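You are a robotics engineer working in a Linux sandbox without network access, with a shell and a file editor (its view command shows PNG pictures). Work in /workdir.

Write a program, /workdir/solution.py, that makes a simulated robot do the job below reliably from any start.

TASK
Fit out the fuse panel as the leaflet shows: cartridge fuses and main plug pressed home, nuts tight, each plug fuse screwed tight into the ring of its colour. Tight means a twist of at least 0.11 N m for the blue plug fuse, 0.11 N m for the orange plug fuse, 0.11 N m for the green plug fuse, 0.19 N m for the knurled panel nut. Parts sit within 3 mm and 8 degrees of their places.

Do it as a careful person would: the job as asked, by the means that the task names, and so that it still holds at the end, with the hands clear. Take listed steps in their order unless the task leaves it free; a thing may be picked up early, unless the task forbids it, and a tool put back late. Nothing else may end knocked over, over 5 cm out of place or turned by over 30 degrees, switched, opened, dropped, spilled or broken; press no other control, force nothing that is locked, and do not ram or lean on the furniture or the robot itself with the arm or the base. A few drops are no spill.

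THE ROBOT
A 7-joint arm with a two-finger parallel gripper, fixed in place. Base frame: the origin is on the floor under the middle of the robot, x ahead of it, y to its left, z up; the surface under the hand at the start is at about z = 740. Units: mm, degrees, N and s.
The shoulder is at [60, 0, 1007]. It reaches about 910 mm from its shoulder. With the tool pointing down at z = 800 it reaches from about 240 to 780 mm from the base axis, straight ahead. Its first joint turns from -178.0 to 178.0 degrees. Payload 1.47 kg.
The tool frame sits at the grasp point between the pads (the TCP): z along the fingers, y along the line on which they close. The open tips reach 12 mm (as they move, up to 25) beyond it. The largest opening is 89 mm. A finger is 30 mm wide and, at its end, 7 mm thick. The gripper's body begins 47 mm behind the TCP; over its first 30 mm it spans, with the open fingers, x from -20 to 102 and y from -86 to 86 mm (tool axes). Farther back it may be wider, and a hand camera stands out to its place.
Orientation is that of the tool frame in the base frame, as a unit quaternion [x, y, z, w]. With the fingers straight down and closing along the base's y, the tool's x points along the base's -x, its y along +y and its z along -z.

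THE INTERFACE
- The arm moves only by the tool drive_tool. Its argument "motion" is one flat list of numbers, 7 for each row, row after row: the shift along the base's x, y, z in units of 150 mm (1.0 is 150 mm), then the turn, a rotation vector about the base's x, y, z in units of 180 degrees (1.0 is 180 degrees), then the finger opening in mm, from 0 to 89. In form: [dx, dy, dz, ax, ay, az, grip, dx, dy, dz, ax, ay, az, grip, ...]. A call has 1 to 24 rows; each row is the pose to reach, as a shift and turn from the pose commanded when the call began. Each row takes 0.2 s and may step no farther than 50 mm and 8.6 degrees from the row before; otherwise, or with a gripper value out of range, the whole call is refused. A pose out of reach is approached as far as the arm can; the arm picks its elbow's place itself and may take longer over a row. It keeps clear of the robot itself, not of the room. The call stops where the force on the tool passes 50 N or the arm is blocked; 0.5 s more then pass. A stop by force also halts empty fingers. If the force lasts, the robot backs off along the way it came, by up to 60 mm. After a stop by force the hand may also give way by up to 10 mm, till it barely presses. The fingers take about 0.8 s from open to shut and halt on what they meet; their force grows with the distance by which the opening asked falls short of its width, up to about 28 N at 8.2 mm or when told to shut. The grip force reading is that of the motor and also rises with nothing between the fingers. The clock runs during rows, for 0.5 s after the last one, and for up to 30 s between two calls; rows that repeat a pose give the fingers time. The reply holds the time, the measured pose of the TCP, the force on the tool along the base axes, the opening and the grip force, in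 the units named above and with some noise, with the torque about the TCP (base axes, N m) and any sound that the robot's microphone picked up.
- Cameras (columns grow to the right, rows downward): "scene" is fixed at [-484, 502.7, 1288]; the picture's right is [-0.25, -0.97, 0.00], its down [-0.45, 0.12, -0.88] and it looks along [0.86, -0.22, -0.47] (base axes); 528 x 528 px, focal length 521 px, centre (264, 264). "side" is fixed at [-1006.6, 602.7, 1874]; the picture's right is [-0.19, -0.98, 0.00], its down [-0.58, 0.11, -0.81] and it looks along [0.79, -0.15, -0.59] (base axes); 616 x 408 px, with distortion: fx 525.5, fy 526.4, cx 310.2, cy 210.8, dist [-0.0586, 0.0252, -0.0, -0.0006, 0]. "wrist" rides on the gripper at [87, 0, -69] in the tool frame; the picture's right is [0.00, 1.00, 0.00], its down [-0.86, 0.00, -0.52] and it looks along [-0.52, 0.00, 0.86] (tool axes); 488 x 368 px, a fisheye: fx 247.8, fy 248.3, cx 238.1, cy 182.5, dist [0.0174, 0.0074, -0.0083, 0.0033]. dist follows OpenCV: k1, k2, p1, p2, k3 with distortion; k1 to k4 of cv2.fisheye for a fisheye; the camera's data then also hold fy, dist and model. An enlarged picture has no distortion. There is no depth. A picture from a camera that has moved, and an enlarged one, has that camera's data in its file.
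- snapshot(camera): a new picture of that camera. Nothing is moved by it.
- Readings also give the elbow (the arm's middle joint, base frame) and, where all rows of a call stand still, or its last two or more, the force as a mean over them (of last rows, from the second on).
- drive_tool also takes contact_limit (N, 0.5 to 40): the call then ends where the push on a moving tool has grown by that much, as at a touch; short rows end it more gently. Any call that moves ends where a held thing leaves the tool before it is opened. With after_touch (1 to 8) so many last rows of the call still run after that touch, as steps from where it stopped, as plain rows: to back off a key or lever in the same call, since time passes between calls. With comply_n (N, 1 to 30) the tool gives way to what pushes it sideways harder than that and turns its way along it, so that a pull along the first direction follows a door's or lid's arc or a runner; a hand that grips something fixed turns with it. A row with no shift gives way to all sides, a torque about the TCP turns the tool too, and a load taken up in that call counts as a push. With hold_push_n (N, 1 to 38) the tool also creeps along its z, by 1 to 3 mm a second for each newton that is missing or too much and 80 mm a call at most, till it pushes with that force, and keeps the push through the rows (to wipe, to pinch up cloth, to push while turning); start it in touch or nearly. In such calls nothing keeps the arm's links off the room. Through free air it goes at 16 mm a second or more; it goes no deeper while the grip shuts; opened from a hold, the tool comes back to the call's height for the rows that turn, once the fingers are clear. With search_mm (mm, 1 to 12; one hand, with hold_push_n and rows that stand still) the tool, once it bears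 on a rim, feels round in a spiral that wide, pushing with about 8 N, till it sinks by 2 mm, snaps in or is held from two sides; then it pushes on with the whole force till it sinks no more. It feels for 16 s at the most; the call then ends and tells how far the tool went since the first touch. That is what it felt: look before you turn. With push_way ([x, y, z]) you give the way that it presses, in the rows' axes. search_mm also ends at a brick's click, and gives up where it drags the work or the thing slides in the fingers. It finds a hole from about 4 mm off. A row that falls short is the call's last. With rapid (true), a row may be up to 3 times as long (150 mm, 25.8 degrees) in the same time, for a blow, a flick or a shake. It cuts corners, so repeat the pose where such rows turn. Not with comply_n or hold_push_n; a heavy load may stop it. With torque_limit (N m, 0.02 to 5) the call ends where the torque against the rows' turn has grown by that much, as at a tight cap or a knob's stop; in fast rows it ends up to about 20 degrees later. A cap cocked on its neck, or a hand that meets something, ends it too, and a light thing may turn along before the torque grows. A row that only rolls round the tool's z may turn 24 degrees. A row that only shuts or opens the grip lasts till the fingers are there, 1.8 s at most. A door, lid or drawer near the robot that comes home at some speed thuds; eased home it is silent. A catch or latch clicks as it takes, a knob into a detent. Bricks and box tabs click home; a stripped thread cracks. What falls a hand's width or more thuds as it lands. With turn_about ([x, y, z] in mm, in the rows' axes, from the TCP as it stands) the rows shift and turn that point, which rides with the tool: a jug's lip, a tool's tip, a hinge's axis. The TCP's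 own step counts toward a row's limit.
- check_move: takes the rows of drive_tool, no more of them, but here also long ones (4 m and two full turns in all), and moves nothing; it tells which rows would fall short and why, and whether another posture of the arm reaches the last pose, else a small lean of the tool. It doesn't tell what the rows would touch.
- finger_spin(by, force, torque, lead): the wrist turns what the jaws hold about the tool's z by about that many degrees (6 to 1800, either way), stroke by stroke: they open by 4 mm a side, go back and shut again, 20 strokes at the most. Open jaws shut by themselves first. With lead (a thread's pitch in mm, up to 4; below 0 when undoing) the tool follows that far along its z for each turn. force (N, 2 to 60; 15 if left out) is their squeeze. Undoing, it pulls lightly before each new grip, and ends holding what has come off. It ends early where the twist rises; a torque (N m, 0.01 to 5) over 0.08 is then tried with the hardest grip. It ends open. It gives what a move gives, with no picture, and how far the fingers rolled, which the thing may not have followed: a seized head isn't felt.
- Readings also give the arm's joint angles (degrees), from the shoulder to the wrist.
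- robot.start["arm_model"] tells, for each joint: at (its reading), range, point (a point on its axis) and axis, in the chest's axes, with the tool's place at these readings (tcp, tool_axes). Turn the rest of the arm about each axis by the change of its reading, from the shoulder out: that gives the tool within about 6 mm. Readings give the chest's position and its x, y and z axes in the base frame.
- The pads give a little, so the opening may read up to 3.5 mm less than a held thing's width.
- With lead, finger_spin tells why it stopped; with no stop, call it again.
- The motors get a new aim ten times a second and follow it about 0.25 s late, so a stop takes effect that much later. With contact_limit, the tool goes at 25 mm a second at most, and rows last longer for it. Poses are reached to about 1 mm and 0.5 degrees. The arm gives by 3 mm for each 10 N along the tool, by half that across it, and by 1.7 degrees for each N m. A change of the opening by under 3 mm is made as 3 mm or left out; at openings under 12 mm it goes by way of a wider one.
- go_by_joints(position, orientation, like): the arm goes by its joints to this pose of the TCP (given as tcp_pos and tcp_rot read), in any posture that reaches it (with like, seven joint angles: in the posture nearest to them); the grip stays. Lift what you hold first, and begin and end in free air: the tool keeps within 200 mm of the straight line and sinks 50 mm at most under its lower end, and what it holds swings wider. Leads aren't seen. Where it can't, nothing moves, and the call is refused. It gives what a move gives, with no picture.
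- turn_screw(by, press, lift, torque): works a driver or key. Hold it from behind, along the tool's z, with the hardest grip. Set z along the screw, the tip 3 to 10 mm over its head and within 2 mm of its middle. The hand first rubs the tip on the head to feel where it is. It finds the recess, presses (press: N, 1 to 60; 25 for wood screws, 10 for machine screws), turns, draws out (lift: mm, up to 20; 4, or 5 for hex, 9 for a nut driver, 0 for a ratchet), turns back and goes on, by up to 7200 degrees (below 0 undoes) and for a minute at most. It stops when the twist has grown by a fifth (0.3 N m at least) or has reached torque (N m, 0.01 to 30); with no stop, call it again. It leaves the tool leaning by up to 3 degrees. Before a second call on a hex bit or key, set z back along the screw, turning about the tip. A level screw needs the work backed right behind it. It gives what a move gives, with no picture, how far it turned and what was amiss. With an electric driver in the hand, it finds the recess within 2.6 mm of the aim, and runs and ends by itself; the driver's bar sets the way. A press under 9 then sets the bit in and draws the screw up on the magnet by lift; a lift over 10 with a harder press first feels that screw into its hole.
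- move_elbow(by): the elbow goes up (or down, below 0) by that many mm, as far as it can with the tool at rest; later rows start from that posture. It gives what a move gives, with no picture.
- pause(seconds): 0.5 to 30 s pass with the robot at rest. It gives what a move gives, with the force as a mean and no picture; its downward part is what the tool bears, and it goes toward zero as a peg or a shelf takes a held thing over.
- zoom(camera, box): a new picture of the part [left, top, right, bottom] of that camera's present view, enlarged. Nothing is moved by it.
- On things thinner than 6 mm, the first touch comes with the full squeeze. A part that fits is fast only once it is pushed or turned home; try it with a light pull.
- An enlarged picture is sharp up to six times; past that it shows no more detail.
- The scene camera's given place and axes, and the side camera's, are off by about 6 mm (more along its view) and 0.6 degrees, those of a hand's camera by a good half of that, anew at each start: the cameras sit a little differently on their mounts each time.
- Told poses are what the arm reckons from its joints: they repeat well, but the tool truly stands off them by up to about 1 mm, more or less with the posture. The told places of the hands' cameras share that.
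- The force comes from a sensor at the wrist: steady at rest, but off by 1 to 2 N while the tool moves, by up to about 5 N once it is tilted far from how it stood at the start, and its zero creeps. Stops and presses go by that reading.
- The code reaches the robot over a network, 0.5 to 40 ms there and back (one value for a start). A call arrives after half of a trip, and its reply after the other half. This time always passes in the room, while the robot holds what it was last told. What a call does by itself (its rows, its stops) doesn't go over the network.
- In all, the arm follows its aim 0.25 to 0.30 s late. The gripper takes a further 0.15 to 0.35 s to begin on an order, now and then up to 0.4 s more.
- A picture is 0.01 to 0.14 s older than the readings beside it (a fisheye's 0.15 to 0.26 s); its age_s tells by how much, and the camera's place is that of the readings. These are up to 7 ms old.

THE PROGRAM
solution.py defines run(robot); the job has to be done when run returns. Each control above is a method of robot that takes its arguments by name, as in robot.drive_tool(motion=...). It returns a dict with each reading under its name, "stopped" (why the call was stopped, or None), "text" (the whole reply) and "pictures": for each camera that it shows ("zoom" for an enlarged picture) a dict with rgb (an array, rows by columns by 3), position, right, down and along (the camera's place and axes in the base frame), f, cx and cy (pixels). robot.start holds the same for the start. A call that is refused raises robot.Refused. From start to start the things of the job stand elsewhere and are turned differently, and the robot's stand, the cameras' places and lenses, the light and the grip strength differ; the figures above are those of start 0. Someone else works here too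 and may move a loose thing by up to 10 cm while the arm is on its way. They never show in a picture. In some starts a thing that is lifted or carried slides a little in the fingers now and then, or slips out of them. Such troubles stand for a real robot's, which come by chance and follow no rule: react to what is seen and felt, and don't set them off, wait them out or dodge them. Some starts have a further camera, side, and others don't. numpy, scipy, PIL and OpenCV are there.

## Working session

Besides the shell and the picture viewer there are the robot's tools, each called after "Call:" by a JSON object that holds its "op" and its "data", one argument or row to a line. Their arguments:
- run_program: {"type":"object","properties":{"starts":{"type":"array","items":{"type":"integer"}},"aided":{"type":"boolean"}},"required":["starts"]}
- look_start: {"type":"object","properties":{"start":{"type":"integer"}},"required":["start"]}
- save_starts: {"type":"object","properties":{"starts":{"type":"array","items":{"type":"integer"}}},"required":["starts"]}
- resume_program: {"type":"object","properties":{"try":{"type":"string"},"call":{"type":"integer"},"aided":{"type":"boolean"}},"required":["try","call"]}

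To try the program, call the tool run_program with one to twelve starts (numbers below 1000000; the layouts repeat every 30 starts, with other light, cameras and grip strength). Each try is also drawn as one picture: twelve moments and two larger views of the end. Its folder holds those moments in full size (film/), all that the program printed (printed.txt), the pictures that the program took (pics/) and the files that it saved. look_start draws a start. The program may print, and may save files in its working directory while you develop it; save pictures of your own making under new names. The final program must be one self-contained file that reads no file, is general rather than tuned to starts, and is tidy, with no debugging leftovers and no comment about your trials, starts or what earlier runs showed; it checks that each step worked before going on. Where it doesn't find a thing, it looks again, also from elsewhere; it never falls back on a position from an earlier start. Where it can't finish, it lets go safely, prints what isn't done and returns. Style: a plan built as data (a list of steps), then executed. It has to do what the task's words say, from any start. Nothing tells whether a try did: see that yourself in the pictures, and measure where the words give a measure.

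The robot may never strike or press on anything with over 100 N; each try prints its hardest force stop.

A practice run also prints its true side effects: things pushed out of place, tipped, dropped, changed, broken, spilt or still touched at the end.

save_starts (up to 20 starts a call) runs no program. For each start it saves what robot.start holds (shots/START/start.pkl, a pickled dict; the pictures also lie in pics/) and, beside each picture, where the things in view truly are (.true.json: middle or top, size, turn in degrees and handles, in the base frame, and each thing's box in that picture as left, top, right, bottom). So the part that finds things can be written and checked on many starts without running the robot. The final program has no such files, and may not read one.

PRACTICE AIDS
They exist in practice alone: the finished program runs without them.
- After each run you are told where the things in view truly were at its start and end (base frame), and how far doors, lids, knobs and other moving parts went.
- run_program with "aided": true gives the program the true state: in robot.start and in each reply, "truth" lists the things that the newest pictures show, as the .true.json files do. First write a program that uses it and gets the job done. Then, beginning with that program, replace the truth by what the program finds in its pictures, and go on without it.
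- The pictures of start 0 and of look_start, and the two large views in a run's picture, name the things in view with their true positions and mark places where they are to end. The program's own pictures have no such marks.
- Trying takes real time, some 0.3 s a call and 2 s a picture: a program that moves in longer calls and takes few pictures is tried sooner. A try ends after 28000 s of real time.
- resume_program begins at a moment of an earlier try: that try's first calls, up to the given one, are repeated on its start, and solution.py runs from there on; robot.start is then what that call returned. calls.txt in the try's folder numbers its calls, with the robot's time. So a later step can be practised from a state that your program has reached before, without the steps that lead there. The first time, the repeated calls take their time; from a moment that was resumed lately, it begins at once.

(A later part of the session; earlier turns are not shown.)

```bash
cd /workdir; cat src/g_handling.py
```

```text
# ---------------------------------------------------------------- finding, taking and carrying parts

@dataclass(eq=False)
class Load:
    """What the hand carries, and its pose in the tool's frame."""
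    kind: Kind
    held: np.ndarray
    width: float
    origin: np.ndarray
    prospects: np.ndarray


def measure(kind, shape, guesses, views, limit, spread=(5, 5, 5, 12, 12, 12), axes=None):
    """A part's pose near one of the guesses, and how sure it is."""
    keep_measure(kind, shape, guesses, views, limit, spread, axes)  #DEV
    if kind is PANEL_COVER:
        pose, quality = refine(shape, guesses[0], views, spread, (limit * 0.6, 6, 4, 2, 1.2, 0.8, 0.6), axes=axes)
    else:
        pose, quality = recognise(shape, guesses, views, limit, spread, axes)
    draw(kind.name, views, shape, pose, kind is not PANEL_COVER)  #DEV
    return pose, quality


def rate(tools, widths, gap, terrain, cost):
    """Adds, to the cost of each tool pose (a row for each width), that of the crowding there."""
    cost = cost.copy()
    for width in set(widths):
        chosen = np.isfinite(cost) & (np.array(widths) == width)[:, None]
        cost[chosen] += terrain.crowding(tools[chosen], width, gap)
    return cost


def cheapest(cost):
    return np.unravel_index(np.argmin(cost), cost.shape)


class Handler:
    """Looks over the bench, and takes, carries and sets down its parts."""

    RELEASE = 7.0  # by how much the fingers open to let go
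    STANDOFF = 55.0
    DROP = 6.0  # how high over the bench a part may be let go

    def __init__(self, robot):
        self.arm = Arm(robot)
        self.camera = Camera(self.arm)
        self.bench = self.load = None
        self.surveys, self.bad_grips = 0, []

    # ---- getting about

    def hub(self):
        """The hand's pose high over the front of the work, with free air all round."""
        return from_stance(np.r_[carry(self.bench.panel, (-40, -170, 230)), 0, 0, np.clip(self.arm.stance[5], -90, 90)])

    def room(self, terrain, tools):
        if not self.load:
            return terrain.room(tools, max(self.arm.opening, self.arm.width), terrain.easy)
        return np.minimum(terrain.room(tools, self.load.width, terrain.easy),
                          terrain.above(terrain.easy, tools @ self.load.held, self.load.kind.cloud))

    def raised(self, values, level, inward):
        """The stance with the hand and its load at least this high, and moved toward the hub."""
        tool = from_stance(values)
        points = carry(self.load.held, self.load.kind.points) if self.load else np.array([[0, 0, 25]])
        lift = max(0, BENCH + level - carry(tool, points)[:, 2].min())
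        way = (self.hub()[:3, 3] - values[:3]) * (1, 1, 0)
        tool = shift(*UP * lift + unit(way) * min(inward, np.linalg.norm(way))) @ tool
        return np.r_[within_reach(from_stance(np.r_[tool[:3, 3], values[3:]]))[:3, 3], values[3:]]

    def route(self, goal):
        """The shortest of a few ways to the goal that keeps clear of everything."""
        terrain = self.bench.terrain()
        start, end = self.arm.stance, stance(goal)
        wanted = min(14, self.room(terrain, np.array([self.arm.aim, goal])).min()) - 1.5
        routes = []
        for level, inward in itertools.product((0, 55, 80, 130, 190), (0, 70, 160, 600)):
            routes.append([start, self.raised(start, level, 0), self.raised(start, level, inward),
                           self.raised(end, level, inward), self.raised(end, level, 0), end])
        for stops in sorted(routes, key=lambda stops: len(glide(stops))):
            rows = np.array(glide(stops, 12))
            if self.room(terrain, rows).min() >= wanted and posture(rows)[0].max() < LONGEST_STRETCH:
                return glide(stops)
        raise Trouble('there is no clear way')

    def travel(self, goal, rest=1):
        self.arm.raise_elbow()
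        if self.arm.askew > 65 and self.arm.drive(self.route(self.hub())):
            self.arm.unwind()
        if not self.arm.drive(self.route(goal) + [goal] * rest):
            raise Trouble(f'the arm did not get there ({self.arm.reply["stopped"] or "out of reach"})')

    def withdraw(self):
        """Backs the hand away along its fingers, and lifts it."""
        goal = within_reach(shift(z=12) @ self.arm.pose @ shift(z=-32))
        if not self.arm.reach(goal, contact_limit=12):
            raise Trouble('the hand is caught')

    # ---- looking

    def begin(self):
        """Finds the work, takes the hand to a safe place over it and learns how its camera sits."""
        arm, camera = self.arm, self.camera
        fixed = [View(picture, Eye(picture)) for name, picture in arm.reply['pictures'].items() if name != 'wrist']
        views = [camera.first] + fixed
        score, cover = find_cover_roughly(views)
        for turn in (70, 70, 70):
            log('cover roughly', score, cover[:3, 3], bearing(cover[:3, 0]))  #DEV
            if score > 0.15:
                break
            here = arm.stance
            drawn_in = np.r_[here[:3] - 0.15 * (here[:3] - SHOULDER) * (1, 1, 0), here[3:]]
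            arm.drive(glide([here, drawn_in, drawn_in - np.sign(here[5]) * turn * np.eye(6)[5]]))
            score, cover = find_cover_roughly([camera.snapshot()] + fixed)
        if cover[:3, 1] @ outward(cover[:3, 3]) < 0:
            cover = cover @ spin(z=180)
        self.bench = bench = Bench(cover @ shift(0, 175, -3))
        here, end = arm.stance, stance(self.overhead(-40, -110))
        aside = np.r_[here[:3] + np.clip((end[:3] - here[:3]) * (1, 1, 0), -70, 70), here[3:]]
        over = np.r_[end[:2], max(here[2], end[2]), 0, 0, end[5]]
        arm.fingers(50)
        if not arm.drive(glide([here, aside, over])):
            raise Trouble('the arm could not leave its start')
        if max(abs(arm.joints[2]), abs(arm.joints[4]) - 20) > 35:
            arm.unwind()
        arm.fingers(89)
        arm.drive(glide([arm.stance, end]) + [from_stance(end)] * 2)
        view = camera.snapshot()
        camera.eye.learn_wood(view.picture['rgb'].reshape(-1, 3))
        bench.search_panel([view], range(0, 360, 6))

    def overhead(self, x, y):
        """The pose in which the camera looks straight down on this place of the panel's frame."""
        tool = self.bench.panel @ spin(z=90) @ DOWN @ spin(y=31)
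        return within_reach(self.camera.aimed_at(carry(self.bench.panel, (x, y, 0)), tool, 380))

    def sweep(self):
        """Pictures of the whole work place from above, taken from other spots each time."""
        aside, back = ((0, -80), (-45, -40), (25, -125))[self.surveys % 3]
        self.surveys += 1
        stations = [self.overhead(x + aside, back) for x in (-340, -200, -60, 80, 220)]
        if apart(self.arm.aim, stations[-1]) < apart(self.arm.aim, stations[0]):
            stations.reverse()
        self.arm.fingers(89)
        views = []
        for station in stations:
            self.travel(station)
            views.append(self.camera.snapshot())
        return views

    def calibrate(self, views):
        bench, camera = self.bench, self.camera
        middle = carry(bench.panel, (-10, 0, 30))
        for turn, lean in ((0, 0), (90, 0), (90, 31), (180, 0)):
            tool = bench.panel @ spin(z=turn) @ DOWN @ spin(y=lean)
            self.travel(within_reach(camera.aimed_at(middle, tool, 240 + lean)), rest=2)
            views = views + [camera.close_up(middle, 130)]
        for _ in range(2):
            bench.panel, fit = calibrate(camera.eye, bench.panel_shape(), bench.panel, views)
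        log('calibrated', fit, six(camera.eye.fix), bench.panel[:3, 3], bearing(bench.panel[:3, 0]))  #DEV
        if fit < 0.45:
            raise Trouble('the panel is not seen clearly')
        camera.calibrated = True

    def survey(self):
        """Learns anew where everything is."""
        bench = self.bench
        views = self.sweep()
        if not self.camera.calibrated:
            self.camera.eye.learn_wood(np.vstack([view.picture['rgb'].reshape(-1, 3) for view in views]))
            bench.search_panel(views, range(-9, 10, 3))
            bench.map_room(views)
            self.calibrate(views)
            bench.map_room(views)
        for view in views:
            view.cover += bench.screens
        if all(kind is not PANEL_COVER for kind, _ in bench.fitted.values()):
            bench.find_cover(views)
        hidden = bench.cover is not None and bench.cover[2, 3] > BENCH + 10
        if not hidden and bench.follow_panel(views) is None:
            bench.search_panel(views, range(-30, 31, 4))
            bench.follow_panel(views)
        bench.map_things(views)
        bench.spot_parts(views)
        bench.map_spots(views)
        keep('survey', views, bench)  #DEV

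    def look_at(self, point, radius, unlike=None):
        """A close picture of the point, from another side than the view `unlike`."""
        arm, terrain, around = self.arm, self.bench.terrain(), self.bench.terrain(but=point)
        across = np.cross(outward(point), UP)
        tools = np.array([
            self.camera.aimed_at(point, spin(*across * lean) @ spin(z=yaw) @ DOWN, distance + 0.5 * radius)
            for lean in (0, 15, 30, 42) for yaw in range(0, 360, 20) for distance in (170, 235)])
        eyes = (tools @ self.camera.mount)[:, :3, 3]
        moves = np.array([stance(tool) for tool in tools]) - arm.stance
        cost = (strain(tools) + np.linalg.norm(moves * (0.05, 0.05, 0.05, 0.2, 0.2, 0.2), axis=1)
                + 60 * ramp(angle(eyes - point, UP), 38, 65) + 0.05 * np.linalg.norm(eyes - point, axis=1))
        if unlike is not None:
            cost += 100 * ramp(angle(eyes - point, unlike.pose[:3, 3] - point), 36, 10)
        for index, eye in enumerate(eyes):
            sight = point + np.outer(range(30, 160, 6), unit(eye - point))
            cost[index] += 60 * (around.above(around.close, np.eye(4), sight)[0] < 4)
        cost[terrain.room(tools, 70, terrain.easy) < 15] = np.inf
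        if not np.isfinite(cost.min()):
            raise Trouble('there is no place to look from')
        arm.fingers(70)
        self.travel(tools[np.argmin(cost)], rest=2)
        return self.camera.close_up(point, radius)

    def examine(self, kind, point):
        """The pose of a part of this kind near the point, from two pictures; None if there is none."""
        views, pose = [], None
        for limit, enough in ((24, 0.3), (10, 0.5)):
            views.append(self.look_at(point, kind.radius + limit + 8, *views))
            known = [] if pose is None else [pose]
            for tried in (kind.usual, kind.usual + kind.others):
                pose, quality = measure(kind, kind.shape, known + [shift(*point) @ turn for turn in tried], views, limit)
                if quality > 0.75:
                    break
            log('examine', kind.name, quality, report(self, kind, pose))  #DEV
            if quality < enough:
                return None
            point = pose[:3, 3]
        return kind.tidy(pose)

    def examine_cover(self, pose):
        first = self.look_at(pose[:3, 3], 150)
        views = [first, self.look_at(pose[:3, 3], 150, first)]
        pose, fit = measure(PANEL_COVER, COVER, [pose], views, 15, (5, 5, 4, 2, 2, 3))
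        log('examine cover', fit, report(self, PANEL_COVER, pose))  #DEV
        return (pose if fit > 0.45 else None), views

    def comb(self, kind, field, terrain):
        """Searches a part of the panel closely, since a part that lies there shows poorly from afar."""
        bench, view, found = self.bench, self.look_at(field[:3, 3], 90), []
        for point in carry(field, slab((-27, 27), (-45, 0, 45), (0,))):
            place = shift(*terrain.rest_point(point, kind))
            pose, quality = measure(kind, kind.shape, [place @ turn for turn in kind.usual + kind.others], [view], 36)
            log('  combed', quality, report(self, kind, pose))  #DEV
            if quality > 0.45 and not bench.is_fitted(pose[:3, 3]):
                found.append((quality, pose[:3, 3]))
        return [point for _, point in sorted(found, key=lambda entry: -entry[0])]

    def likely_places(self, kind):
        """Where to look for a part: first near where it was lost, then wherever else it may be."""
        bench, terrain = self.bench, self.bench.terrain()
        sightings = sorted((seen for seen in bench.sightings if seen.kind is kind), key=lambda seen: -seen.contrast)
        for close in (True, False):
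            chosen = [seen for seen in sightings if near(seen.point, bench.lost, 80) == close][:3]
            yield from (terrain.rest_point(seen.point, kind) for seen in chosen
                        if seen.contrast > 0.4 * chosen[0].contrast)
            for field in (bench.panel @ shift(x, 0, COVER_TOP) for x in (-110, 0, 110)):
                if near(field[:3, 3], bench.lost, 80) == close:
                    yield from (point for point in self.comb(kind, field, terrain) if not near(point, bench.barren, 4))

    def locate(self, kind):
        """The pose of a loose part of this kind."""
        bench = self.bench
        if kind is PANEL_COVER:
            bench.cover = None if bench.cover is None else self.examine_cover(bench.cover)[0]
            if bench.cover is None:
                raise Trouble('the cover is not to be seen')
            return bench.cover
        for point in self.likely_places(kind):
            try:
                pose = self.examine(kind, point)
            except Trouble:
                if self.arm.reply['stopped']:
                    raise
                pose = None
            bench.sightings = [seen for seen in bench.sightings if seen.kind is not kind or not near(seen.point, [point], 5)]
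            if pose is not None and not bench.is_fitted(pose[:3, 3]):
                bench.sightings.append(Sighting(kind, pose[:3, 3], 2.0))
                return pose
            bench.barren.append(point)
        raise Trouble(f'the {kind.name} is not where it was seen')

    # ---- taking hold

    def seat_costs(self, kind, holds, widths, seat, terrain):
        """For each way of holding (the tool in the part's frame) and each twin: the tool at the seat, and its cost."""
        tools = seat @ np.array(kind.twins)[None] @ np.array(holds)[:, None]
        _, roll, lean, _ = posture(tools)
        cost = strain(shift(z=kind.entry + 3) @ tools) + (0.1 * roll if len(kind.twins) > 2 else 0)
        cost[lean > kind.lean] = np.inf
        return tools, rate(shift(z=kind.inside) @ tools, widths, self.RELEASE, terrain, cost)

    def prospects(self, kind, seat, terrain):
        """What it costs to take a part, by each of its grips, to its seat (first row) and to each of its rests."""
        rows = [self.seat_costs(kind, kind.holds, kind.widths, seat, terrain)[1].min(axis=1)]
        for rank, tilt in enumerate(kind.rests):
            tools = shift(z=self.DROP) @ kind.resting(tilt)[None] @ kind.holds[:, None]
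            lean = angle(tools[..., :3, 2], -UP)
            cost = np.where(lean < MOST_LEAN - 1, 150 + 150 * rank + 0.5 * lean, np.inf)
            rows.append(rate(tools, kind.widths, self.RELEASE, BARE_FLOOR, cost).min(axis=1))
        return np.array(rows)

    def choose_grip(self, kind, pose, onward, terrain):
        """The best grip on a part, given what each grip will cost from there on: its cost, tool, width and gap."""
        widths, tools = kind.widths, pose @ np.array(kind.twins)[None] @ kind.holds[:, None]
        cost = ((onward + [grip.cost for grip in kind.grips])[:, None] + 90 * np.abs(tools[..., 2, 1])
                + (strain(tools) + strain(tools @ shift(z=-self.STANDOFF))) / 2
                + 0.03 * np.abs(posture(tools)[1] - self.arm.stance[5]))
        for tool in self.bad_grips:
            if apart(tool, pose) < 45:
                cost += 50 * ramp(np.sum(tools[..., :3, :3] * tool[:3, :3], axis=(-2, -1)), 2.2, 3)
        gaps, penalties = (16, 8, 5), (0, 16, 80)
        cost = np.array([rate(tools, widths, gap, terrain, cost + penalty) for gap, penalty in zip(gaps, penalties)])
        gap, grip, twin = cheapest(cost)
        log('grip', 'cost', cost.min(), 'onward', onward[grip], 'width', widths[grip], 'gap', gaps[gap], 'pitch', angle(kind.holds[grip][:3, 2], -UP), 'posture', np.array(posture(tools[grip, twin])))  #DEV
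        return cost.min(), tools[grip, twin], widths[grip], gaps[gap]

    def draw_out(self, pose, onward, terrain):
        """Slides a hemmed-in cartridge along the case, under the shut fingertips, to where it can be gripped."""
        arm, kind = self.arm, CARTRIDGE_FUSE
        flat = shift(*pose[:3, 3] + (7 + tip_reach(0)) * UP) @ spin(z=bearing(self.bench.panel[:3, 0]))
        tool = min((flat @ spin(z=turn) @ DOWN for turn in (0, 180)), key=strain)
        ways = []
        for distance in range(-100, 101, 10):
            way = np.array([shift(*along * self.bench.panel[:3, 0]) for along in np.linspace(0, distance, 20)])
            if (terrain.above(terrain.tight, way @ pose, slab((0,), (0,), (-21, 0, 21))).min() > 2
                    and terrain.room(way @ tool, 0, terrain.tight).min() > -14 and np.isfinite(strain(way @ tool)).all()):
                ways.append((self.choose_grip(kind, way[-1] @ pose, onward, terrain)[0] + abs(distance), way[-1]))
        cost, way = min(ways, key=lambda entry: entry[0], default=(np.inf, None))
        log('draw out', cost, None if way is None else way[:3, 3])  #DEV
        if not np.isfinite(cost):
            return
        arm.fingers(0)
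        self.travel(shift(z=45) @ tool)
        arm.reach(shift(z=8) @ tool, 6, contact_limit=4)
        unloaded = arm.force
        arm.reach(shift(z=-3) @ tool, 1.5, contact_limit=3)
        if arm.pose[2, 3] < tool[2, 3] + 3:
            arm.reach(way @ shift(z=-3) @ arm.bear(2, unloaded), 4, contact_limit=8)
        self.bench.lost.append((way @ pose)[:3, 3])

    def close_on(self, tool, width):
        """Moves the open fingers in to this pose, feeling for anything in the way, and shuts them."""
        arm = self.arm
        if arm.reach(tool @ shift(z=-22), 12, contact_limit=5) and arm.reach(tool @ shift(z=-7), 3, contact_limit=4):
            arm.reach(tool, 1.5, contact_limit=4)
        if apart(arm.pose, tool) > 2.5:
            raise Trouble('the fingers met something')
        self.shut_on(width)

    def shut_on(self, width):
        self.arm.fingers(0)
        if not -3.5 < self.arm.width - width < 2.5:
            raise Trouble('the fingers did not close on the part')

    def pick(self, kind, pose, seat):
        arm, terrain = self.arm, self.bench.terrain(but=pose[:3, 3])
        prospects = self.prospects(kind, seat, terrain)
        cost, tool, width, gap = self.choose_grip(kind, pose, prospects.min(axis=0), terrain)
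        if not np.isfinite(cost):
            if kind is CARTRIDGE_FUSE:
                self.draw_out(pose, prospects.min(axis=0), terrain)
            raise Trouble(f'the {kind.name} cannot be gripped where it lies')
        self.bad_grips.append(tool)
        arm.fingers(width + gap)
        self.travel(tool @ shift(z=-self.STANDOFF), rest=2)
        view = self.camera.close_up(pose[:3, 3], kind.radius + 14)
        again, quality = measure(kind, kind.shape, [pose], [view], 10, (3, 3, 0.25, 1, 1, 3))
        log('hover', quality, again[:3, 3] - pose[:3, 3])  #DEV
        if quality < 0.45 or apart(again, pose) > 5:
            raise Trouble(f'the {kind.name} has moved')
        again = frame(again[:3, 3], pose[:3, :3]) if kind.round else again
        self.close_on(again @ inverse(pose) @ tool, width)
        held = inverse(arm.pose) @ again
        anchor = carry(inverse(tool) @ pose, (0, 0, 0))
        self.load = Load(kind, shift(y=anchor[1] - held[1, 3]) @ held, width, again, prospects)
        self.bench.forget(pose[:3, 3])
        if kind is PANEL_COVER:
            self.bench.cover = None
            self.bench.sightings = [seen for seen in self.bench.sightings if not within_outline(seen.point, pose)]
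        if not arm.reach(within_reach(shift(z=36) @ arm.pose), 12, contact_limit=9) or not arm.holding:
            raise Trouble(f'the {kind.name} did not come up')
        self.bad_grips.pop()

    def check_load(self):
        """Sees how the load sits in the fingers."""
        arm, load = self.arm, self.load
        if not arm.holding:
            raise Trouble(f'the {load.kind.name} has slipped out')
        kind, expected = load.kind, arm.pose @ load.held
        view = self.camera.close_up(expected[:3, 3], kind.radius + 12)
        pivot = arm.pose @ shift(z=18)
        level, found = spin(z=bearing(arm.pose[:3, 1]) - 90), []
        for pitches, spread in (([0], (0.8, 0.7, 3, 1.5, 4, 2)), (range(-40, 41, 10), (2, 1, 5, 3, 15, 4))):
            guesses = [pivot @ spin(y=pitch) @ inverse(pivot) @ expected for pitch in sorted(pitches, key=abs)]
            pose, quality = measure(kind, kind.shape, guesses, [view], 12, spread, level)
            log('in hand', kind.name, quality, six(inverse(pivot) @ (kind.nearest(expected, pose)) @ inverse(expected) @ pivot), 'held', (inverse(arm.pose) @ pose)[:3, 3], report(self, kind, pose))  #DEV
            found.append((quality - 0.025 * min(apart(pose, expected), 6), pose))
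            if quality > 0.6 and apart(pose, expected) < 2:
                break
        quality, pose = max(found, key=lambda entry: entry[0])
        if quality < 0.2:
            raise Trouble(f'the {kind.name} is not seen in the hand')
        load.held = inverse(arm.pose) @ kind.nearest(expected, pose)
        return view

    # ---- letting go

    def let_go(self):
        self.load = None
        if self.arm.opening == 0:
            self.arm.fingers(self.arm.width + self.RELEASE)
        self.withdraw()

    def bare_spots(self, terrain):
        """Places on the bench with room for the load, near where it came from and well within reach."""
        origin, panel = self.load.origin, self.bench.panel
        if self.load.kind is PANEL_COVER:
            level = shift(*origin[:2, 3], panel[2, 3]) @ spin(z=bearing(origin[:3, 0]))
            return np.array([level if origin[2, 3] < BENCH + 10 else panel @ shift(y=-175)])
        spots, wood = map(np.array, zip(*self.bench.spots))
        taken = terrain.above(terrain.easy, spots, lathe((0, 0), (15, 0), (30, 0), (45, 0), sides=12)) < -1
        way, stretch = (np.linalg.norm(spots[:, :3, 3] - at, axis=1) for at in (origin[:3, 3], SHOULDER))
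        spots = spots[np.argsort(way + 5 * np.maximum(0, stretch - 630) + 600 * (1 - wood) + 1e4 * taken)[:40:3]]
        return np.array([spot @ spin(z=heading) for spot in spots for heading in range(0, 360, 30)])

    def next_grip_cost(self, rank, places, terrain):
        """How hard it would be to get further with the load, once it lies at these places in this rest."""
        kind = self.load.kind
        useful = np.isfinite(self.load.prospects[:rank + 1]).any(axis=0)
        tools, widths = kind.resting(kind.rests[rank])[None] @ kind.holds[useful, None], kind.widths[useful]
        lean = angle(tools[..., :3, 2], -UP) + 200 * np.abs(tools[..., 2, 1])
        ease = rate(tools, widths, 8, BARE_FLOOR, np.where(lean < MOST_LEAN, lean / 5, np.inf))
        grip, twin = np.unravel_index(np.argsort(ease, axis=None)[:8], ease.shape)
        tools = places[None] @ tools[grip, twin, None]
        cost = strain(tools) + strain(tools @ shift(z=-self.STANDOFF)) + ease[grip, twin, None]
        return rate(tools, widths[grip], 8, terrain, cost).min(axis=0, initial=150)

    def resting_place(self):
        """The tool's pose that sets the load down where it can best be taken up again."""
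        load, terrain = self.load, self.bench.terrain()
        places = self.bare_spots(terrain)
        for rank, tilt in enumerate(load.kind.rests):
            tools = places[:, None] @ load.kind.resting(tilt)[None] @ inverse(load.held)
            cost = (strain(shift(z=25) @ tools) + 0.05 * np.abs(posture(tools)[1] - self.arm.stance[5])
                    + 0.03 * np.linalg.norm(tools[..., :3, 3] - self.arm.pose[:3, 3], axis=-1))
            if np.isfinite(cost).any():
                cost += self.next_grip_cost(rank, places, terrain)[:, None]
                cost = rate(shift(z=self.DROP) @ tools, [load.width] * len(tools), self.RELEASE, terrain, cost)
            if np.isfinite(cost).any():
                log('rest', tilt, cost.min())  #DEV
                return tools[cheapest(cost)]
        raise Trouble(f'there is no place to set the {load.kind.name} down')

    def set_down(self):
        arm, load = self.arm, self.load
        self.travel(shift(z=28) @ self.resting_place(), rest=2)
        self.check_load()
        tool = self.resting_place()
        self.travel(shift(z=22) @ tool, rest=0)
        arm.reach(shift(z=5) @ tool, 6, contact_limit=4)
        arm.reach(shift(z=-4) @ tool, 1.3, contact_limit=3)
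        pose = arm.pose @ load.held
        log('set down', report(self, load.kind, pose))  #DEV
        self.let_go()
        if load.kind is PANEL_COVER:
            self.bench.cover = pose
        else:
            self.bench.sightings.append(Sighting(load.kind, pose[:3, 3], 2.0))

    def free_hand(self):
        """Ends with an empty hand, clear of the work, whatever it was doing."""
        arm = self.arm
        arm.rest()
        if self.load and arm.holding:
            try:
                arm.reach(within_reach(shift(z=25) @ arm.pose), 10, contact_limit=9)
                self.set_down()
                return
            except Trouble as trouble:
                print(f'  while setting it down: {trouble}')
                if arm.holding:
                    arm.reach(shift(z=-150) @ arm.pose, 3, contact_limit=3)
        if self.load:
            self.bench.lost.append((arm.pose @ self.load.held)[:3, 3])
        self.let_go()
```

```bash
cd /workdir; cat src/h_fitting.py; cat src/z_dev.py
```

```text
# ---------------------------------------------------------------- fitting parts to the panel

@dataclass(frozen=True)
class Press:
    force: float


@dataclass(frozen=True)
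class Screw:
    pitch: float
    torque: float
    lift: float  # how far the open fingers must rise to swing clear of the part's neighbours


@dataclass(frozen=True, eq=False)
class Step:
    title: str
    kind: Optional[Kind]  # None for the plug fuse of the ring's colour
    seat: np.ndarray  # the part's final pose in the panel's frame
    fasten: Union[Press, Screw, None] = None


class Fitter(Handler):
    """Carries out the steps of a plan."""

    ATTEMPTS = 7
    STROKE_END = 168.0  # the last joint's angle at the end of a stroke
    HOME = 2.5  # how far above its seat a fitted part may be measured

    def insert(self, step):
        """Puts the load into its seat and returns its pose there, or None if this grip will not do."""
        arm, bench, kind, load = self.arm, self.bench, step.kind, self.load
        for _ in range(3):
            seat = bench.panel @ step.seat
            tools, cost = self.seat_costs(kind, [inverse(load.held)], [load.width], seat, bench.terrain())
            if not np.isfinite(cost.min()):
                return None
            self.travel(within_reach(shift(z=kind.entry + 24) @ tools[cheapest(cost)]), rest=2)
            view = self.check_load()
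            pose, panel = arm.pose @ load.held, bench.panel
            if kind is not PANEL_COVER:
                view = self.camera.snapshot()
                view.cover.append(carry(pose, kind.points))
                panel = bench.follow_panel([view])
                if panel is None:
                    raise Trouble('the panel has moved')
            goal = kind.nearest(pose, panel @ step.seat) @ inverse(load.held)
            keep('insert', [view], bench, step.title, pose, arm.pose)  #DEV
            if np.linalg.norm(turn_between(tools[cheapest(cost)], goal)) < 5 and self.feel_in(step, goal):
                return arm.pose @ load.held
        raise Trouble(f'the {kind.name} did not go in')

    def thread_takes(self):
        """Starts the load on its thread and tries it with a light pull."""
        arm = self.arm
        self.turn(arm.pose @ self.load.held, 60, 12, torque_limit=0.1)
        before = arm.pose
        arm.reach(shift(z=3) @ before, 1.5)
        taken = (arm.pose - before)[2, 3] < 1.5 and arm.force[2] < -2.5
        log('  pulled', (arm.pose - before)[2, 3], arm.force)  #DEV
        arm.drive(line(arm.aim, before, 8))
        return taken

    def feel_in(self, step, goal):
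        """Lowers the load at the goal. If it lands on the rim, tries round the lowest landing so far."""
        arm, kind = self.arm, step.kind
        grid = spin(z=bearing(goal[:3, 0])) @ np.diag([0.9, 1.0, 1, 1])
        untried = list(carry(grid, [(along, across, 0) for along in range(-6, 7) for across in range(-3, 4)]))
        lowest = np.array([0, 0, np.inf])
        for _ in range(9):
            untried.sort(key=lambda offset: np.hypot(*(offset - lowest)[:2]))
            trial = shift(*untried.pop(0)) @ goal
            over = shift(z=kind.entry + 2.5) @ trial
            for stop in (within_reach(shift(z=6.5) @ over), shift(z=3) @ over, over):
                if not arm.reach(stop, 8):
                    raise Trouble(f'the {kind.name} did not get over its seat')
            unloaded = arm.force
            start = arm.pose  #DEV
            arm.reach(shift(z=-4) @ trial, 1.3, contact_limit=3.5)
            if not arm.holding:
                raise Trouble(f'the {kind.name} has slipped out')
            log('  felt', (trial - goal)[:2, 3], 'height', arm.pose[2, 3] - goal[2, 3], 'side', (start[:3, 3] - goal[:3, 3])[:2], (arm.pose[:3, 3] - goal[:3, 3])[:2], arm.force)  #DEV
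            landing = ((arm.bear(kind.push, unloaded) if kind.push else arm.pose) - goal)[:3, 3]
            doubtful = (abs(landing[2] - kind.inside) < 1.5 and isinstance(step.fasten, Screw)
                        and posture(arm.pose)[2] < 7 and arm.joints[6] < 100)
            if self.thread_takes() if doubtful else landing[2] < kind.inside:
                return True
            if landing[2] < lowest[2] - 0.4:
                lowest = landing
            arm.reach(shift(z=4) @ arm.pose, 4)
        arm.reach(shift(z=14) @ arm.pose, 7)
        return False

    def bring(self, step, pose=None):
        """Fetches a part, takes a better hold of it if need be, and puts it into its seat."""
        for _ in range(4):
            pose = self.locate(step.kind) if pose is None else pose
            self.pick(step.kind, pose, self.bench.panel @ step.seat)
            pose = self.insert(step)
            if pose is not None:
                return pose
            self.set_down()
        raise Trouble(f'no grip takes the {step.kind.name} to its seat')

    def upright_tool(self, step, roll):
        """The plain grip, from straight above, on a seated part: the one nearest to this roll."""
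        grip = min(step.kind.grips, key=lambda grip: grip.cost)
        tools = self.bench.panel @ step.seat @ np.array(step.kind.twins) @ grip.tool
        _, rolls, lean, _ = posture(tools)
        return tools[np.argmin(np.abs(rolls - roll) + 1000 * ((lean > 3) | (np.abs(rolls) > self.STROKE_END)))], grip.width

    def press(self, step):
        """Presses a part home with the shut fingertips, which also tell how deep it sits."""
        arm = self.arm
        tool, _ = self.upright_tool(step, arm.stance[5])
        crown = carry(self.bench.panel @ step.seat, step.kind.points)[:, 2].max()
        tool[2, 3] = crown + tip_reach(0)
        self.travel(within_reach(shift(z=26) @ tool), rest=0)
        arm.fingers(0)
        arm.reach(shift(z=14) @ tool, 6, contact_limit=4)
        unloaded, snaps = arm.force, arm.snaps
        arm.reach(shift(z=-4) @ tool, 1.5, contact_limit=4)
        for force in (step.fasten.force, step.fasten.force + 10):
            height = arm.bear(force, unloaded)[2, 3] - tool[2, 3]
            log('  pressed', force, 'height', height, 'snaps', arm.snaps - snaps)  #DEV
            if arm.snaps > snaps:
                break
        self.withdraw()
        if not -3.5 < height < (3.5 if arm.snaps > snaps else 2.2):
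            raise Trouble(f'the {step.kind.name} is not pressed home')

    def turn(self, axis, degrees, stride, pitch=0.0, **limits):
        """Turns the gripped part clockwise about the upright through `axis`; returns how far the hand went."""
        arm, before, joint = self.arm, self.arm.pose, self.arm.joints[6]
        start = frame(before[:3, 3], arm.aim[:3, :3])
        if posture(start)[2] < 1.2:
            axis = frame(axis[:3, 3], (start @ DOWN)[:3, :3])
        else:
            stride = min(stride, 8)
        count = max(1, int(np.ceil(degrees / stride)))
        arm.drive([axis @ shift(z=-pitch * turn / 360) @ spin(z=-turn) @ inverse(axis) @ start
                   for turn in np.arange(1, count + 1) * degrees / count], **limits)
        rolled = arm.joints[6] - joint
        return rolled + wrap(-turn_between(before, arm.pose)[2] - rolled)

    def turn_back(self, point, width, lift):
        """Opens the fingers and brings them square over the point again, with the wrist turned back."""
        arm = self.arm
        arm.fingers(width + self.RELEASE)
        clear = frame(point + lift * UP, plumb(arm.pose)[:3, :3])
        rows = [clear @ spin(z=-15 * row) for row in range(2 * int((arm.joints[6] + self.STROKE_END + 2) // 30) + 1)]
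        if arm.drive(line(arm.aim, clear, 11) + rows):
            arm.reach(shift(z=-lift) @ rows[-1], 3, contact_limit=4)
        if np.linalg.norm(arm.pose[:3, 3] - point) > 2.8:
            raise Trouble('the fingers met something')

    def tighten(self, axis, torque, zero):
        """Turns on in small steps while the part resists. True once it has borne more than the torque."""
        twists = []
        while len(twists) < 6 or (len(twists) < 34 and max(twists) > 0.08):
            self.turn(axis, 3, 3)
            twists.append(self.arm.twist - zero)
            log('    twist', twists[-1], self.arm.joints[6], self.arm.force, self.arm.pose[2, 3])  #DEV
            if sum(twists[-3:]) / 3 > torque + 0.06 or twists[-1] > torque + 0.17:
                return True
        # Where the pads slip over the corners of the head before that, the peaks tell.
        return np.mean(sorted(twists)[-3:]) > torque + 0.03

    def screw(self, step, pose):
        """Turns a part down its thread, stroke by stroke, until it is tight."""
        arm, kind, thread = self.arm, step.kind, step.fasten
        axis = self.bench.panel @ step.seat
        tool, width = self.upright_tool(step, -self.STROKE_END)
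        left = pose[2, 3] - axis[2, 3]
        if self.load and posture(arm.pose)[2] < 7 and apart(arm.pose, shift(z=left) @ tool) < 3:
            self.load = None
        else:
            if self.load:
                self.let_go()
            arm.fingers(width + self.RELEASE)
            self.travel(within_reach(shift(z=left + 35) @ tool), rest=0)
            self.close_on(shift(z=left) @ tool, width)
        for _ in range(20):
            room, free = self.STROKE_END - arm.joints[6], (left - 1.5) / thread.pitch * 360
            degrees, stride = (min(room, free), 16) if free > 20 else (room, 7)
            went = self.turn(axis, degrees, stride, thread.pitch, torque_limit=0.1)
            left -= went * thread.pitch / 360
            log('  stroke', went, 'left', left, 'z', arm.pose[2, 3], 'off', (arm.pose - axis)[:2, 3], arm.force, 'twist', arm.twist, arm.width, arm.reply['grasp_force'], arm.reply['stopped'])  #DEV
            snug = bool(arm.reply['stopped']) or arm.twist > 0.14
            if left < -3.5 or not (snug or went > degrees - 20):
                break
            if snug or degrees > room - 30:
                self.turn_back(tool[:3, 3] + max(left, -1) * UP, width, thread.lift)
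                zero = arm.mean_twist() if snug else 0
                self.shut_on(width)
                if snug and self.tighten(axis, thread.torque, zero):
                    self.let_go()
                    return
        raise Trouble(f'the {kind.name} does not get tight')

    def inspect(self, step):
        """The pose of the part on or near the step's seat, or None. It is measured against the panel."""
        bench, kind = self.bench, step.kind
        seat = bench.panel @ step.seat
        if kind is PANEL_COVER:
            pose, views = self.examine_cover(seat)
            if pose is None or pose[2, 3] > seat[2, 3] + 5:
                return pose
            panel = bench.follow_panel(views, PANEL_CASE[:1] + moved(COVER_PLATE[:1], step.seat, True) + PANEL_TOPS)
        else:
            shown = [(look, points) for look, points in kind.shape
                     if seat[2, 3] < BENCH + RIM or carry(seat, points)[:, 2].max() > BENCH + COVER_TOP + 3]
            first = self.look_at(seat[:3, 3] + 8 * UP, kind.radius + 18)
            views = [first, self.look_at(seat[:3, 3] + 8 * UP, kind.radius + 18, first)]
            wide = self.camera.snapshot()
            wide.cover.append(carry(shift(z=3) @ seat, kind.points))
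            panel = bench.follow_panel([wide])
            pose, quality = measure(kind, shown, [bench.panel @ step.seat], views, 9, (3, 3, 4, 6, 6, 6))
            log('inspect', quality, report(self, kind, pose))  #DEV
            if quality < 0.3:
                return None
        return kind.tidy(pose if panel is None else bench.panel @ inverse(panel) @ pose)

    def sits(self, step, pose, highest):
        if pose is None:
            return False
        aside, above, askew = step.kind.miss(pose, self.bench.panel @ step.seat)
        log('  sits', aside, above, askew)  #DEV
        return aside < 2.5 and -3 < above < highest and askew < (2 if step.kind is PANEL_COVER else 7)

    def ring_colour(self, step):
        """The colour of the ring round a socket."""
        middle = self.bench.panel @ shift(*step.seat[:2, 3], COVER_TOP)
        ring = carry(middle, lathe((23.7, 0)))
        views = []
        for _ in range(2):
            views.append(self.look_at(middle[:3, 3], 45, *views))
            shares = {colour: sample(views[-1].look(colour), views[-1].project(ring)).mean() for colour in COLOURS}
            second, best = sorted(shares, key=shares.get)[-2:]
            log('ring', shares)  #DEV
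            if shares[best] > shares[second] + 0.25:
                return best
        raise Trouble('the colour of the ring is not clear')

    def attempt(self, step, again):
        bench, kind = self.bench, step.kind
        pose = self.inspect(step) if again else None
        if not self.sits(step, pose, kind.inside if step.fasten else self.HOME):
            pose = self.bring(step, pose)
        if isinstance(step.fasten, Screw):
            self.screw(step, pose)
        elif self.load:
            self.let_go()
        if isinstance(step.fasten, Press):
            self.press(step)
        bench.fitted[step.title] = (kind, step.seat)
        try:
            pose = self.inspect(step)
        finally:
            del bench.fitted[step.title]
        if not self.sits(step, pose, self.HOME):
            raise Trouble(f'the {kind.name} does not sit right')
        bench.forget(pose[:3, 3])
        bench.lost.clear()
        bench.fitted[step.title] = (kind, inverse(bench.panel) @ pose)
        if kind is PANEL_COVER:
            bench.cover = None

    def carry_out(self, step):
        """Does one step; after a mishap it frees the hand, looks round again and tries anew."""
        for number in range(self.ATTEMPTS):
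            try:
                log('=====', step.title, number)  #DEV
                if number:
                    self.free_hand()
                if self.bench is None:
                    self.begin()
                if number or not self.surveys:
                    self.survey()
                if step.kind is None:
                    step = replace(step, kind=PLUG_FUSES[self.ring_colour(step)])
                self.attempt(step, number > 0)
                return True
            except Trouble as trouble:
                print(f'{step.title}: {trouble}')
        return False

    def finish(self):
        """Lets go of anything held and takes the hand well clear of the work."""
        try:
            self.free_hand()
            if self.bench is not None:
                self.travel(self.hub())
        except Trouble as trouble:
            print(f'while clearing the hand: {trouble}')


# ---------------------------------------------------------------- the job

PLAN = [
    *[Step(f'cartridge fuse {number}', CARTRIDGE_FUSE, shift(*at, 23) @ spin(y=90), Press(force=15))
      for number, at in enumerate(CLIPS, 1)],
    Step('cover', PANEL_COVER, shift(z=RIM)),
    *[Step(f'nut {number}', PANEL_NUT, shift(*at, 44.3), Screw(pitch=1.0, torque=0.19, lift=0))
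      for number, at in enumerate(STUDS, 1)],
    *[Step(f'plug fuse {number}', None, shift(*at, 35), Screw(pitch=3.6, torque=0.11, lift=19))
      for number, at in enumerate(SOCKETS, 1)],
    Step('main plug', PLUG, shift(*MAIN_SOCKET, 45) @ spin(z=90), Press(force=22)),
]


def run(robot):
    fitter = Fitter(robot)
    remaining = list(PLAN)
    remaining = prepare(fitter, remaining)  #DEV
    while remaining and fitter.carry_out(remaining[0]):
        print(f'done: {remaining.pop(0).title}')
    fitter.finish()
    if remaining:
        print('not done: ' + ', '.join(step.title for step in remaining))


# ---------------------------------------------------------------- development only
import builtins, pickle, time, os, json
np.set_printoptions(precision=2, suppress=True, linewidth=200)
_dev = dict(log=None, trace=None, arm=None, n=0, t0=time.time(), truth={}, on=False)


def log(*a):
    s = ' '.join(f'{v:.2f}' if isinstance(v, (float, np.floating)) else str(v) for v in a)
    if not _dev['on']:
        if _dev.get('say'): builtins.print(s)
        return
    t = _dev['arm'].reply['t']
    for f in (_dev['log'], _dev['trace']): builtins.print(f'{t:.0f}/{time.time() - _dev["t0"]:.0f}', s, file=f, flush=True)


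def print(*a):
    builtins.print(*a)
    if _dev['on']: log('>>', *a)


def six(pose):
    return np.r_[pose[:3, 3], turn_between(np.eye(4), pose)]


def trace(arm, rows, last, limits):
    if not _dev['on']: return
    r = arm.reply; known = ('t', 'tcp_pos', 'tcp_rot', 'contact_force', 'moment', 'width', 'grasp_force', 'joint angles', 'elbow', 'chest position', 'chest axes', "joints allow a turn about the tool's z of")
    extra = [l for l in r['text'].split('\n') if l.split(':')[0] not in known and not l.startswith('truth')]
    builtins.print('   ', r['t'], len(rows), limits or '', 'p', arm.pose[:3, 3], 'lag', last[:3, 3] - arm.pose[:3, 3], 'F', r['contact_force'], 'Mz', r['moment'][2], 'w', r['width'], 'q', np.round(r['joint angles']).astype(int), extra, file=_dev['trace'], flush=True)
    odd = [l for l in extra if not l.startswith(('mean force', 'stops so far')) and 'as much as was asked' not in l and limits != 'elbow']
    if odd: log('      !', odd)


def draw(tag, views, shape, pose, stacked=False):
    if not _dev['on']: return
    ims = []
    for view in views[:5]:
        z = 2 if view.fisheye else 1
        im = np.ascontiguousarray(cv2.resize(view.picture['rgb'][:, :, ::-1], None, fx=z, fy=z, interpolation=cv2.INTER_CUBIC))
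        m = edge_marks(view, ordered(shape, pose, view, stacked), pose, 0.7)
        for u, w in zip((view.project(carry(pose, m[:, :3])) + .5) * z - .5, m[:, 7]): cv2.circle(im, (int(u[0] * 16), int(u[1] * 16)), 14, (0, 255, 0) if w > .2 else (255, 0, 255), -1, cv2.LINE_AA, 4)
        ims.append(im)
    h = max(i.shape[0] for i in ims); _dev['n'] += 1
    cv2.imwrite(f'd{_dev["n"]:03d}_{_dev["arm"].reply["t"]:.0f}_{tag.split()[-1]}.jpg', np.hstack([np.pad(i, ((0, h - i.shape[0]), (0, 0), (0, 0))) for i in ims]), [1, 85])


def keep(tag, views, bench, *more):
    if not _dev['on']: return
    _dev['n'] += 1
    pickle.dump(dict(views=[(v.picture, v.cover) for v in views], fix=views[0].eye.fix, wood=views[0].eye.wood, panel=bench.panel, fitted={k: (v[0].name, v[1]) for k, v in bench.fitted.items()}, more=more), open(f'k{_dev["n"]:03d}_{tag}.pkl', 'wb'))


def keep_measure(kind, shape, guesses, views, limit, spread, axes):
    if not _dev['on']: return
    vs = [({**v.picture, 'rgb': cv2.imencode('.png', v.picture['rgb'])[1]}, v.cover) for v in views]
    pickle.dump(dict(kind=kind.name, shape=shape, guesses=guesses, views=vs, limit=limit, spread=spread, axes=axes, fix=views[0].eye.fix, wood=views[0].eye.wood, truth=_dev['truth']), open(f'm{_dev["n"] + 1:03d}.pkl', 'wb'))


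def report(handler, kind, pose):
    s = f'at {carry(inverse(handler.bench.panel), pose[:3, 3]).round(1)} tilt {angle(pose[:3, 2], UP):.1f}'
    name = {'nut': 'knurled panel nut', 'cover': 'panel cover'}.get(kind.name, kind.name)
    c = carry(pose, (0, 0, 11.3)) if kind is PANEL_COVER else pose[:3, 3]
    T = [t for t in _dev['truth'] if t['name'] == name]
    if T:
        t = min(T, key=lambda t: np.linalg.norm(c - t['centre'])); s += f' err {(c - t["centre"]).round(1)} t{t.get("tilt")}'
    return s


def prepare(fitter, steps):
    _dev.update(on=True, log=open('log.txt', 'w'), trace=open('trace.txt', 'w'), arm=fitter.arm, t0=time.time())
    call = fitter.arm.call

    def spy(control, **kw):
        r = call(control, **kw)
        if 'truth' in r and r.get('pictures'): _dev['truth'] = r['truth']
        if control in ('zoom', 'snapshot'):
            p = list(r['pictures'].values())[0]; a = fitter.arm
            builtins.print('    pic', control, 'cam-reading', np.array(p['position']) - (a.pose @ fitter.camera.mount)[:3, 3], file=_dev['trace'], flush=True)
        return r
    fitter.arm.call = spy
    drops = json.load(open('/workdir/dev/drops.json')).get(','.join(f'{v:.0f}' for v in fitter.arm.robot.start['tcp_pos']), []) if os.path.exists('/workdir/dev/drops.json') else []
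    plan = json.load(open('/workdir/dev/drops.json')).get('*', {})
    rng = np.random.default_rng(int(fitter.arm.robot.start['pictures']['wrist']['rgb'].sum()) + plan.get('seed', 0))
    drops += [[title, rng.uniform(a, b)] for title, a, b in plan.get('drops', [])]
    if 'only' in plan: steps = [s for s in steps if s.title in plan['only']]
    if 'attempts' in plan: fitter.ATTEMPTS = plan['attempts']
    log('drops', drops, os.getcwd())
    insert, travel, now = fitter.insert, fitter.travel, {}

    def spy_insert(step):
        now['title'] = step.title
        return insert(step)

    def spy_travel(goal, rest=1):
        title, arm = now.pop('title', None), fitter.arm
        hit = [d for d in drops if d[0] == title]
        if not hit: return travel(goal, rest)
        drops.remove(hit[0]); arm.raise_elbow(); rows = fitter.route(goal)
        run = np.r_[0, np.cumsum([apart(a, b) for a, b in zip(rows, rows[1:])])]
        left = [np.hypot(*(r - goal)[:2, 3]) for r in rows]; hit[0][1] = min(hit[0][1], left[0] - 1)
        n = next(i for i, d in enumerate(left) if d <= hit[0][1])
        share = (left[n - 1] - hit[0][1]) / max(left[n - 1] - left[n], 1e-6) if n else 1
        part = line(rows[n - 1], rows[n], 2) if n else [rows[0]]
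        arm.drive(rows[:n] + [part[min(len(part) - 1, int(share * len(part)))]] * 2)
        log('TEST DROP', report(fitter, fitter.load.kind, arm.pose @ fitter.load.held))
        arm.fingers(arm.width + 12); arm.fingers(0)
        raise Trouble('test drop')
    fitter.insert, fitter.travel = spy_insert, spy_travel
    return steps
```

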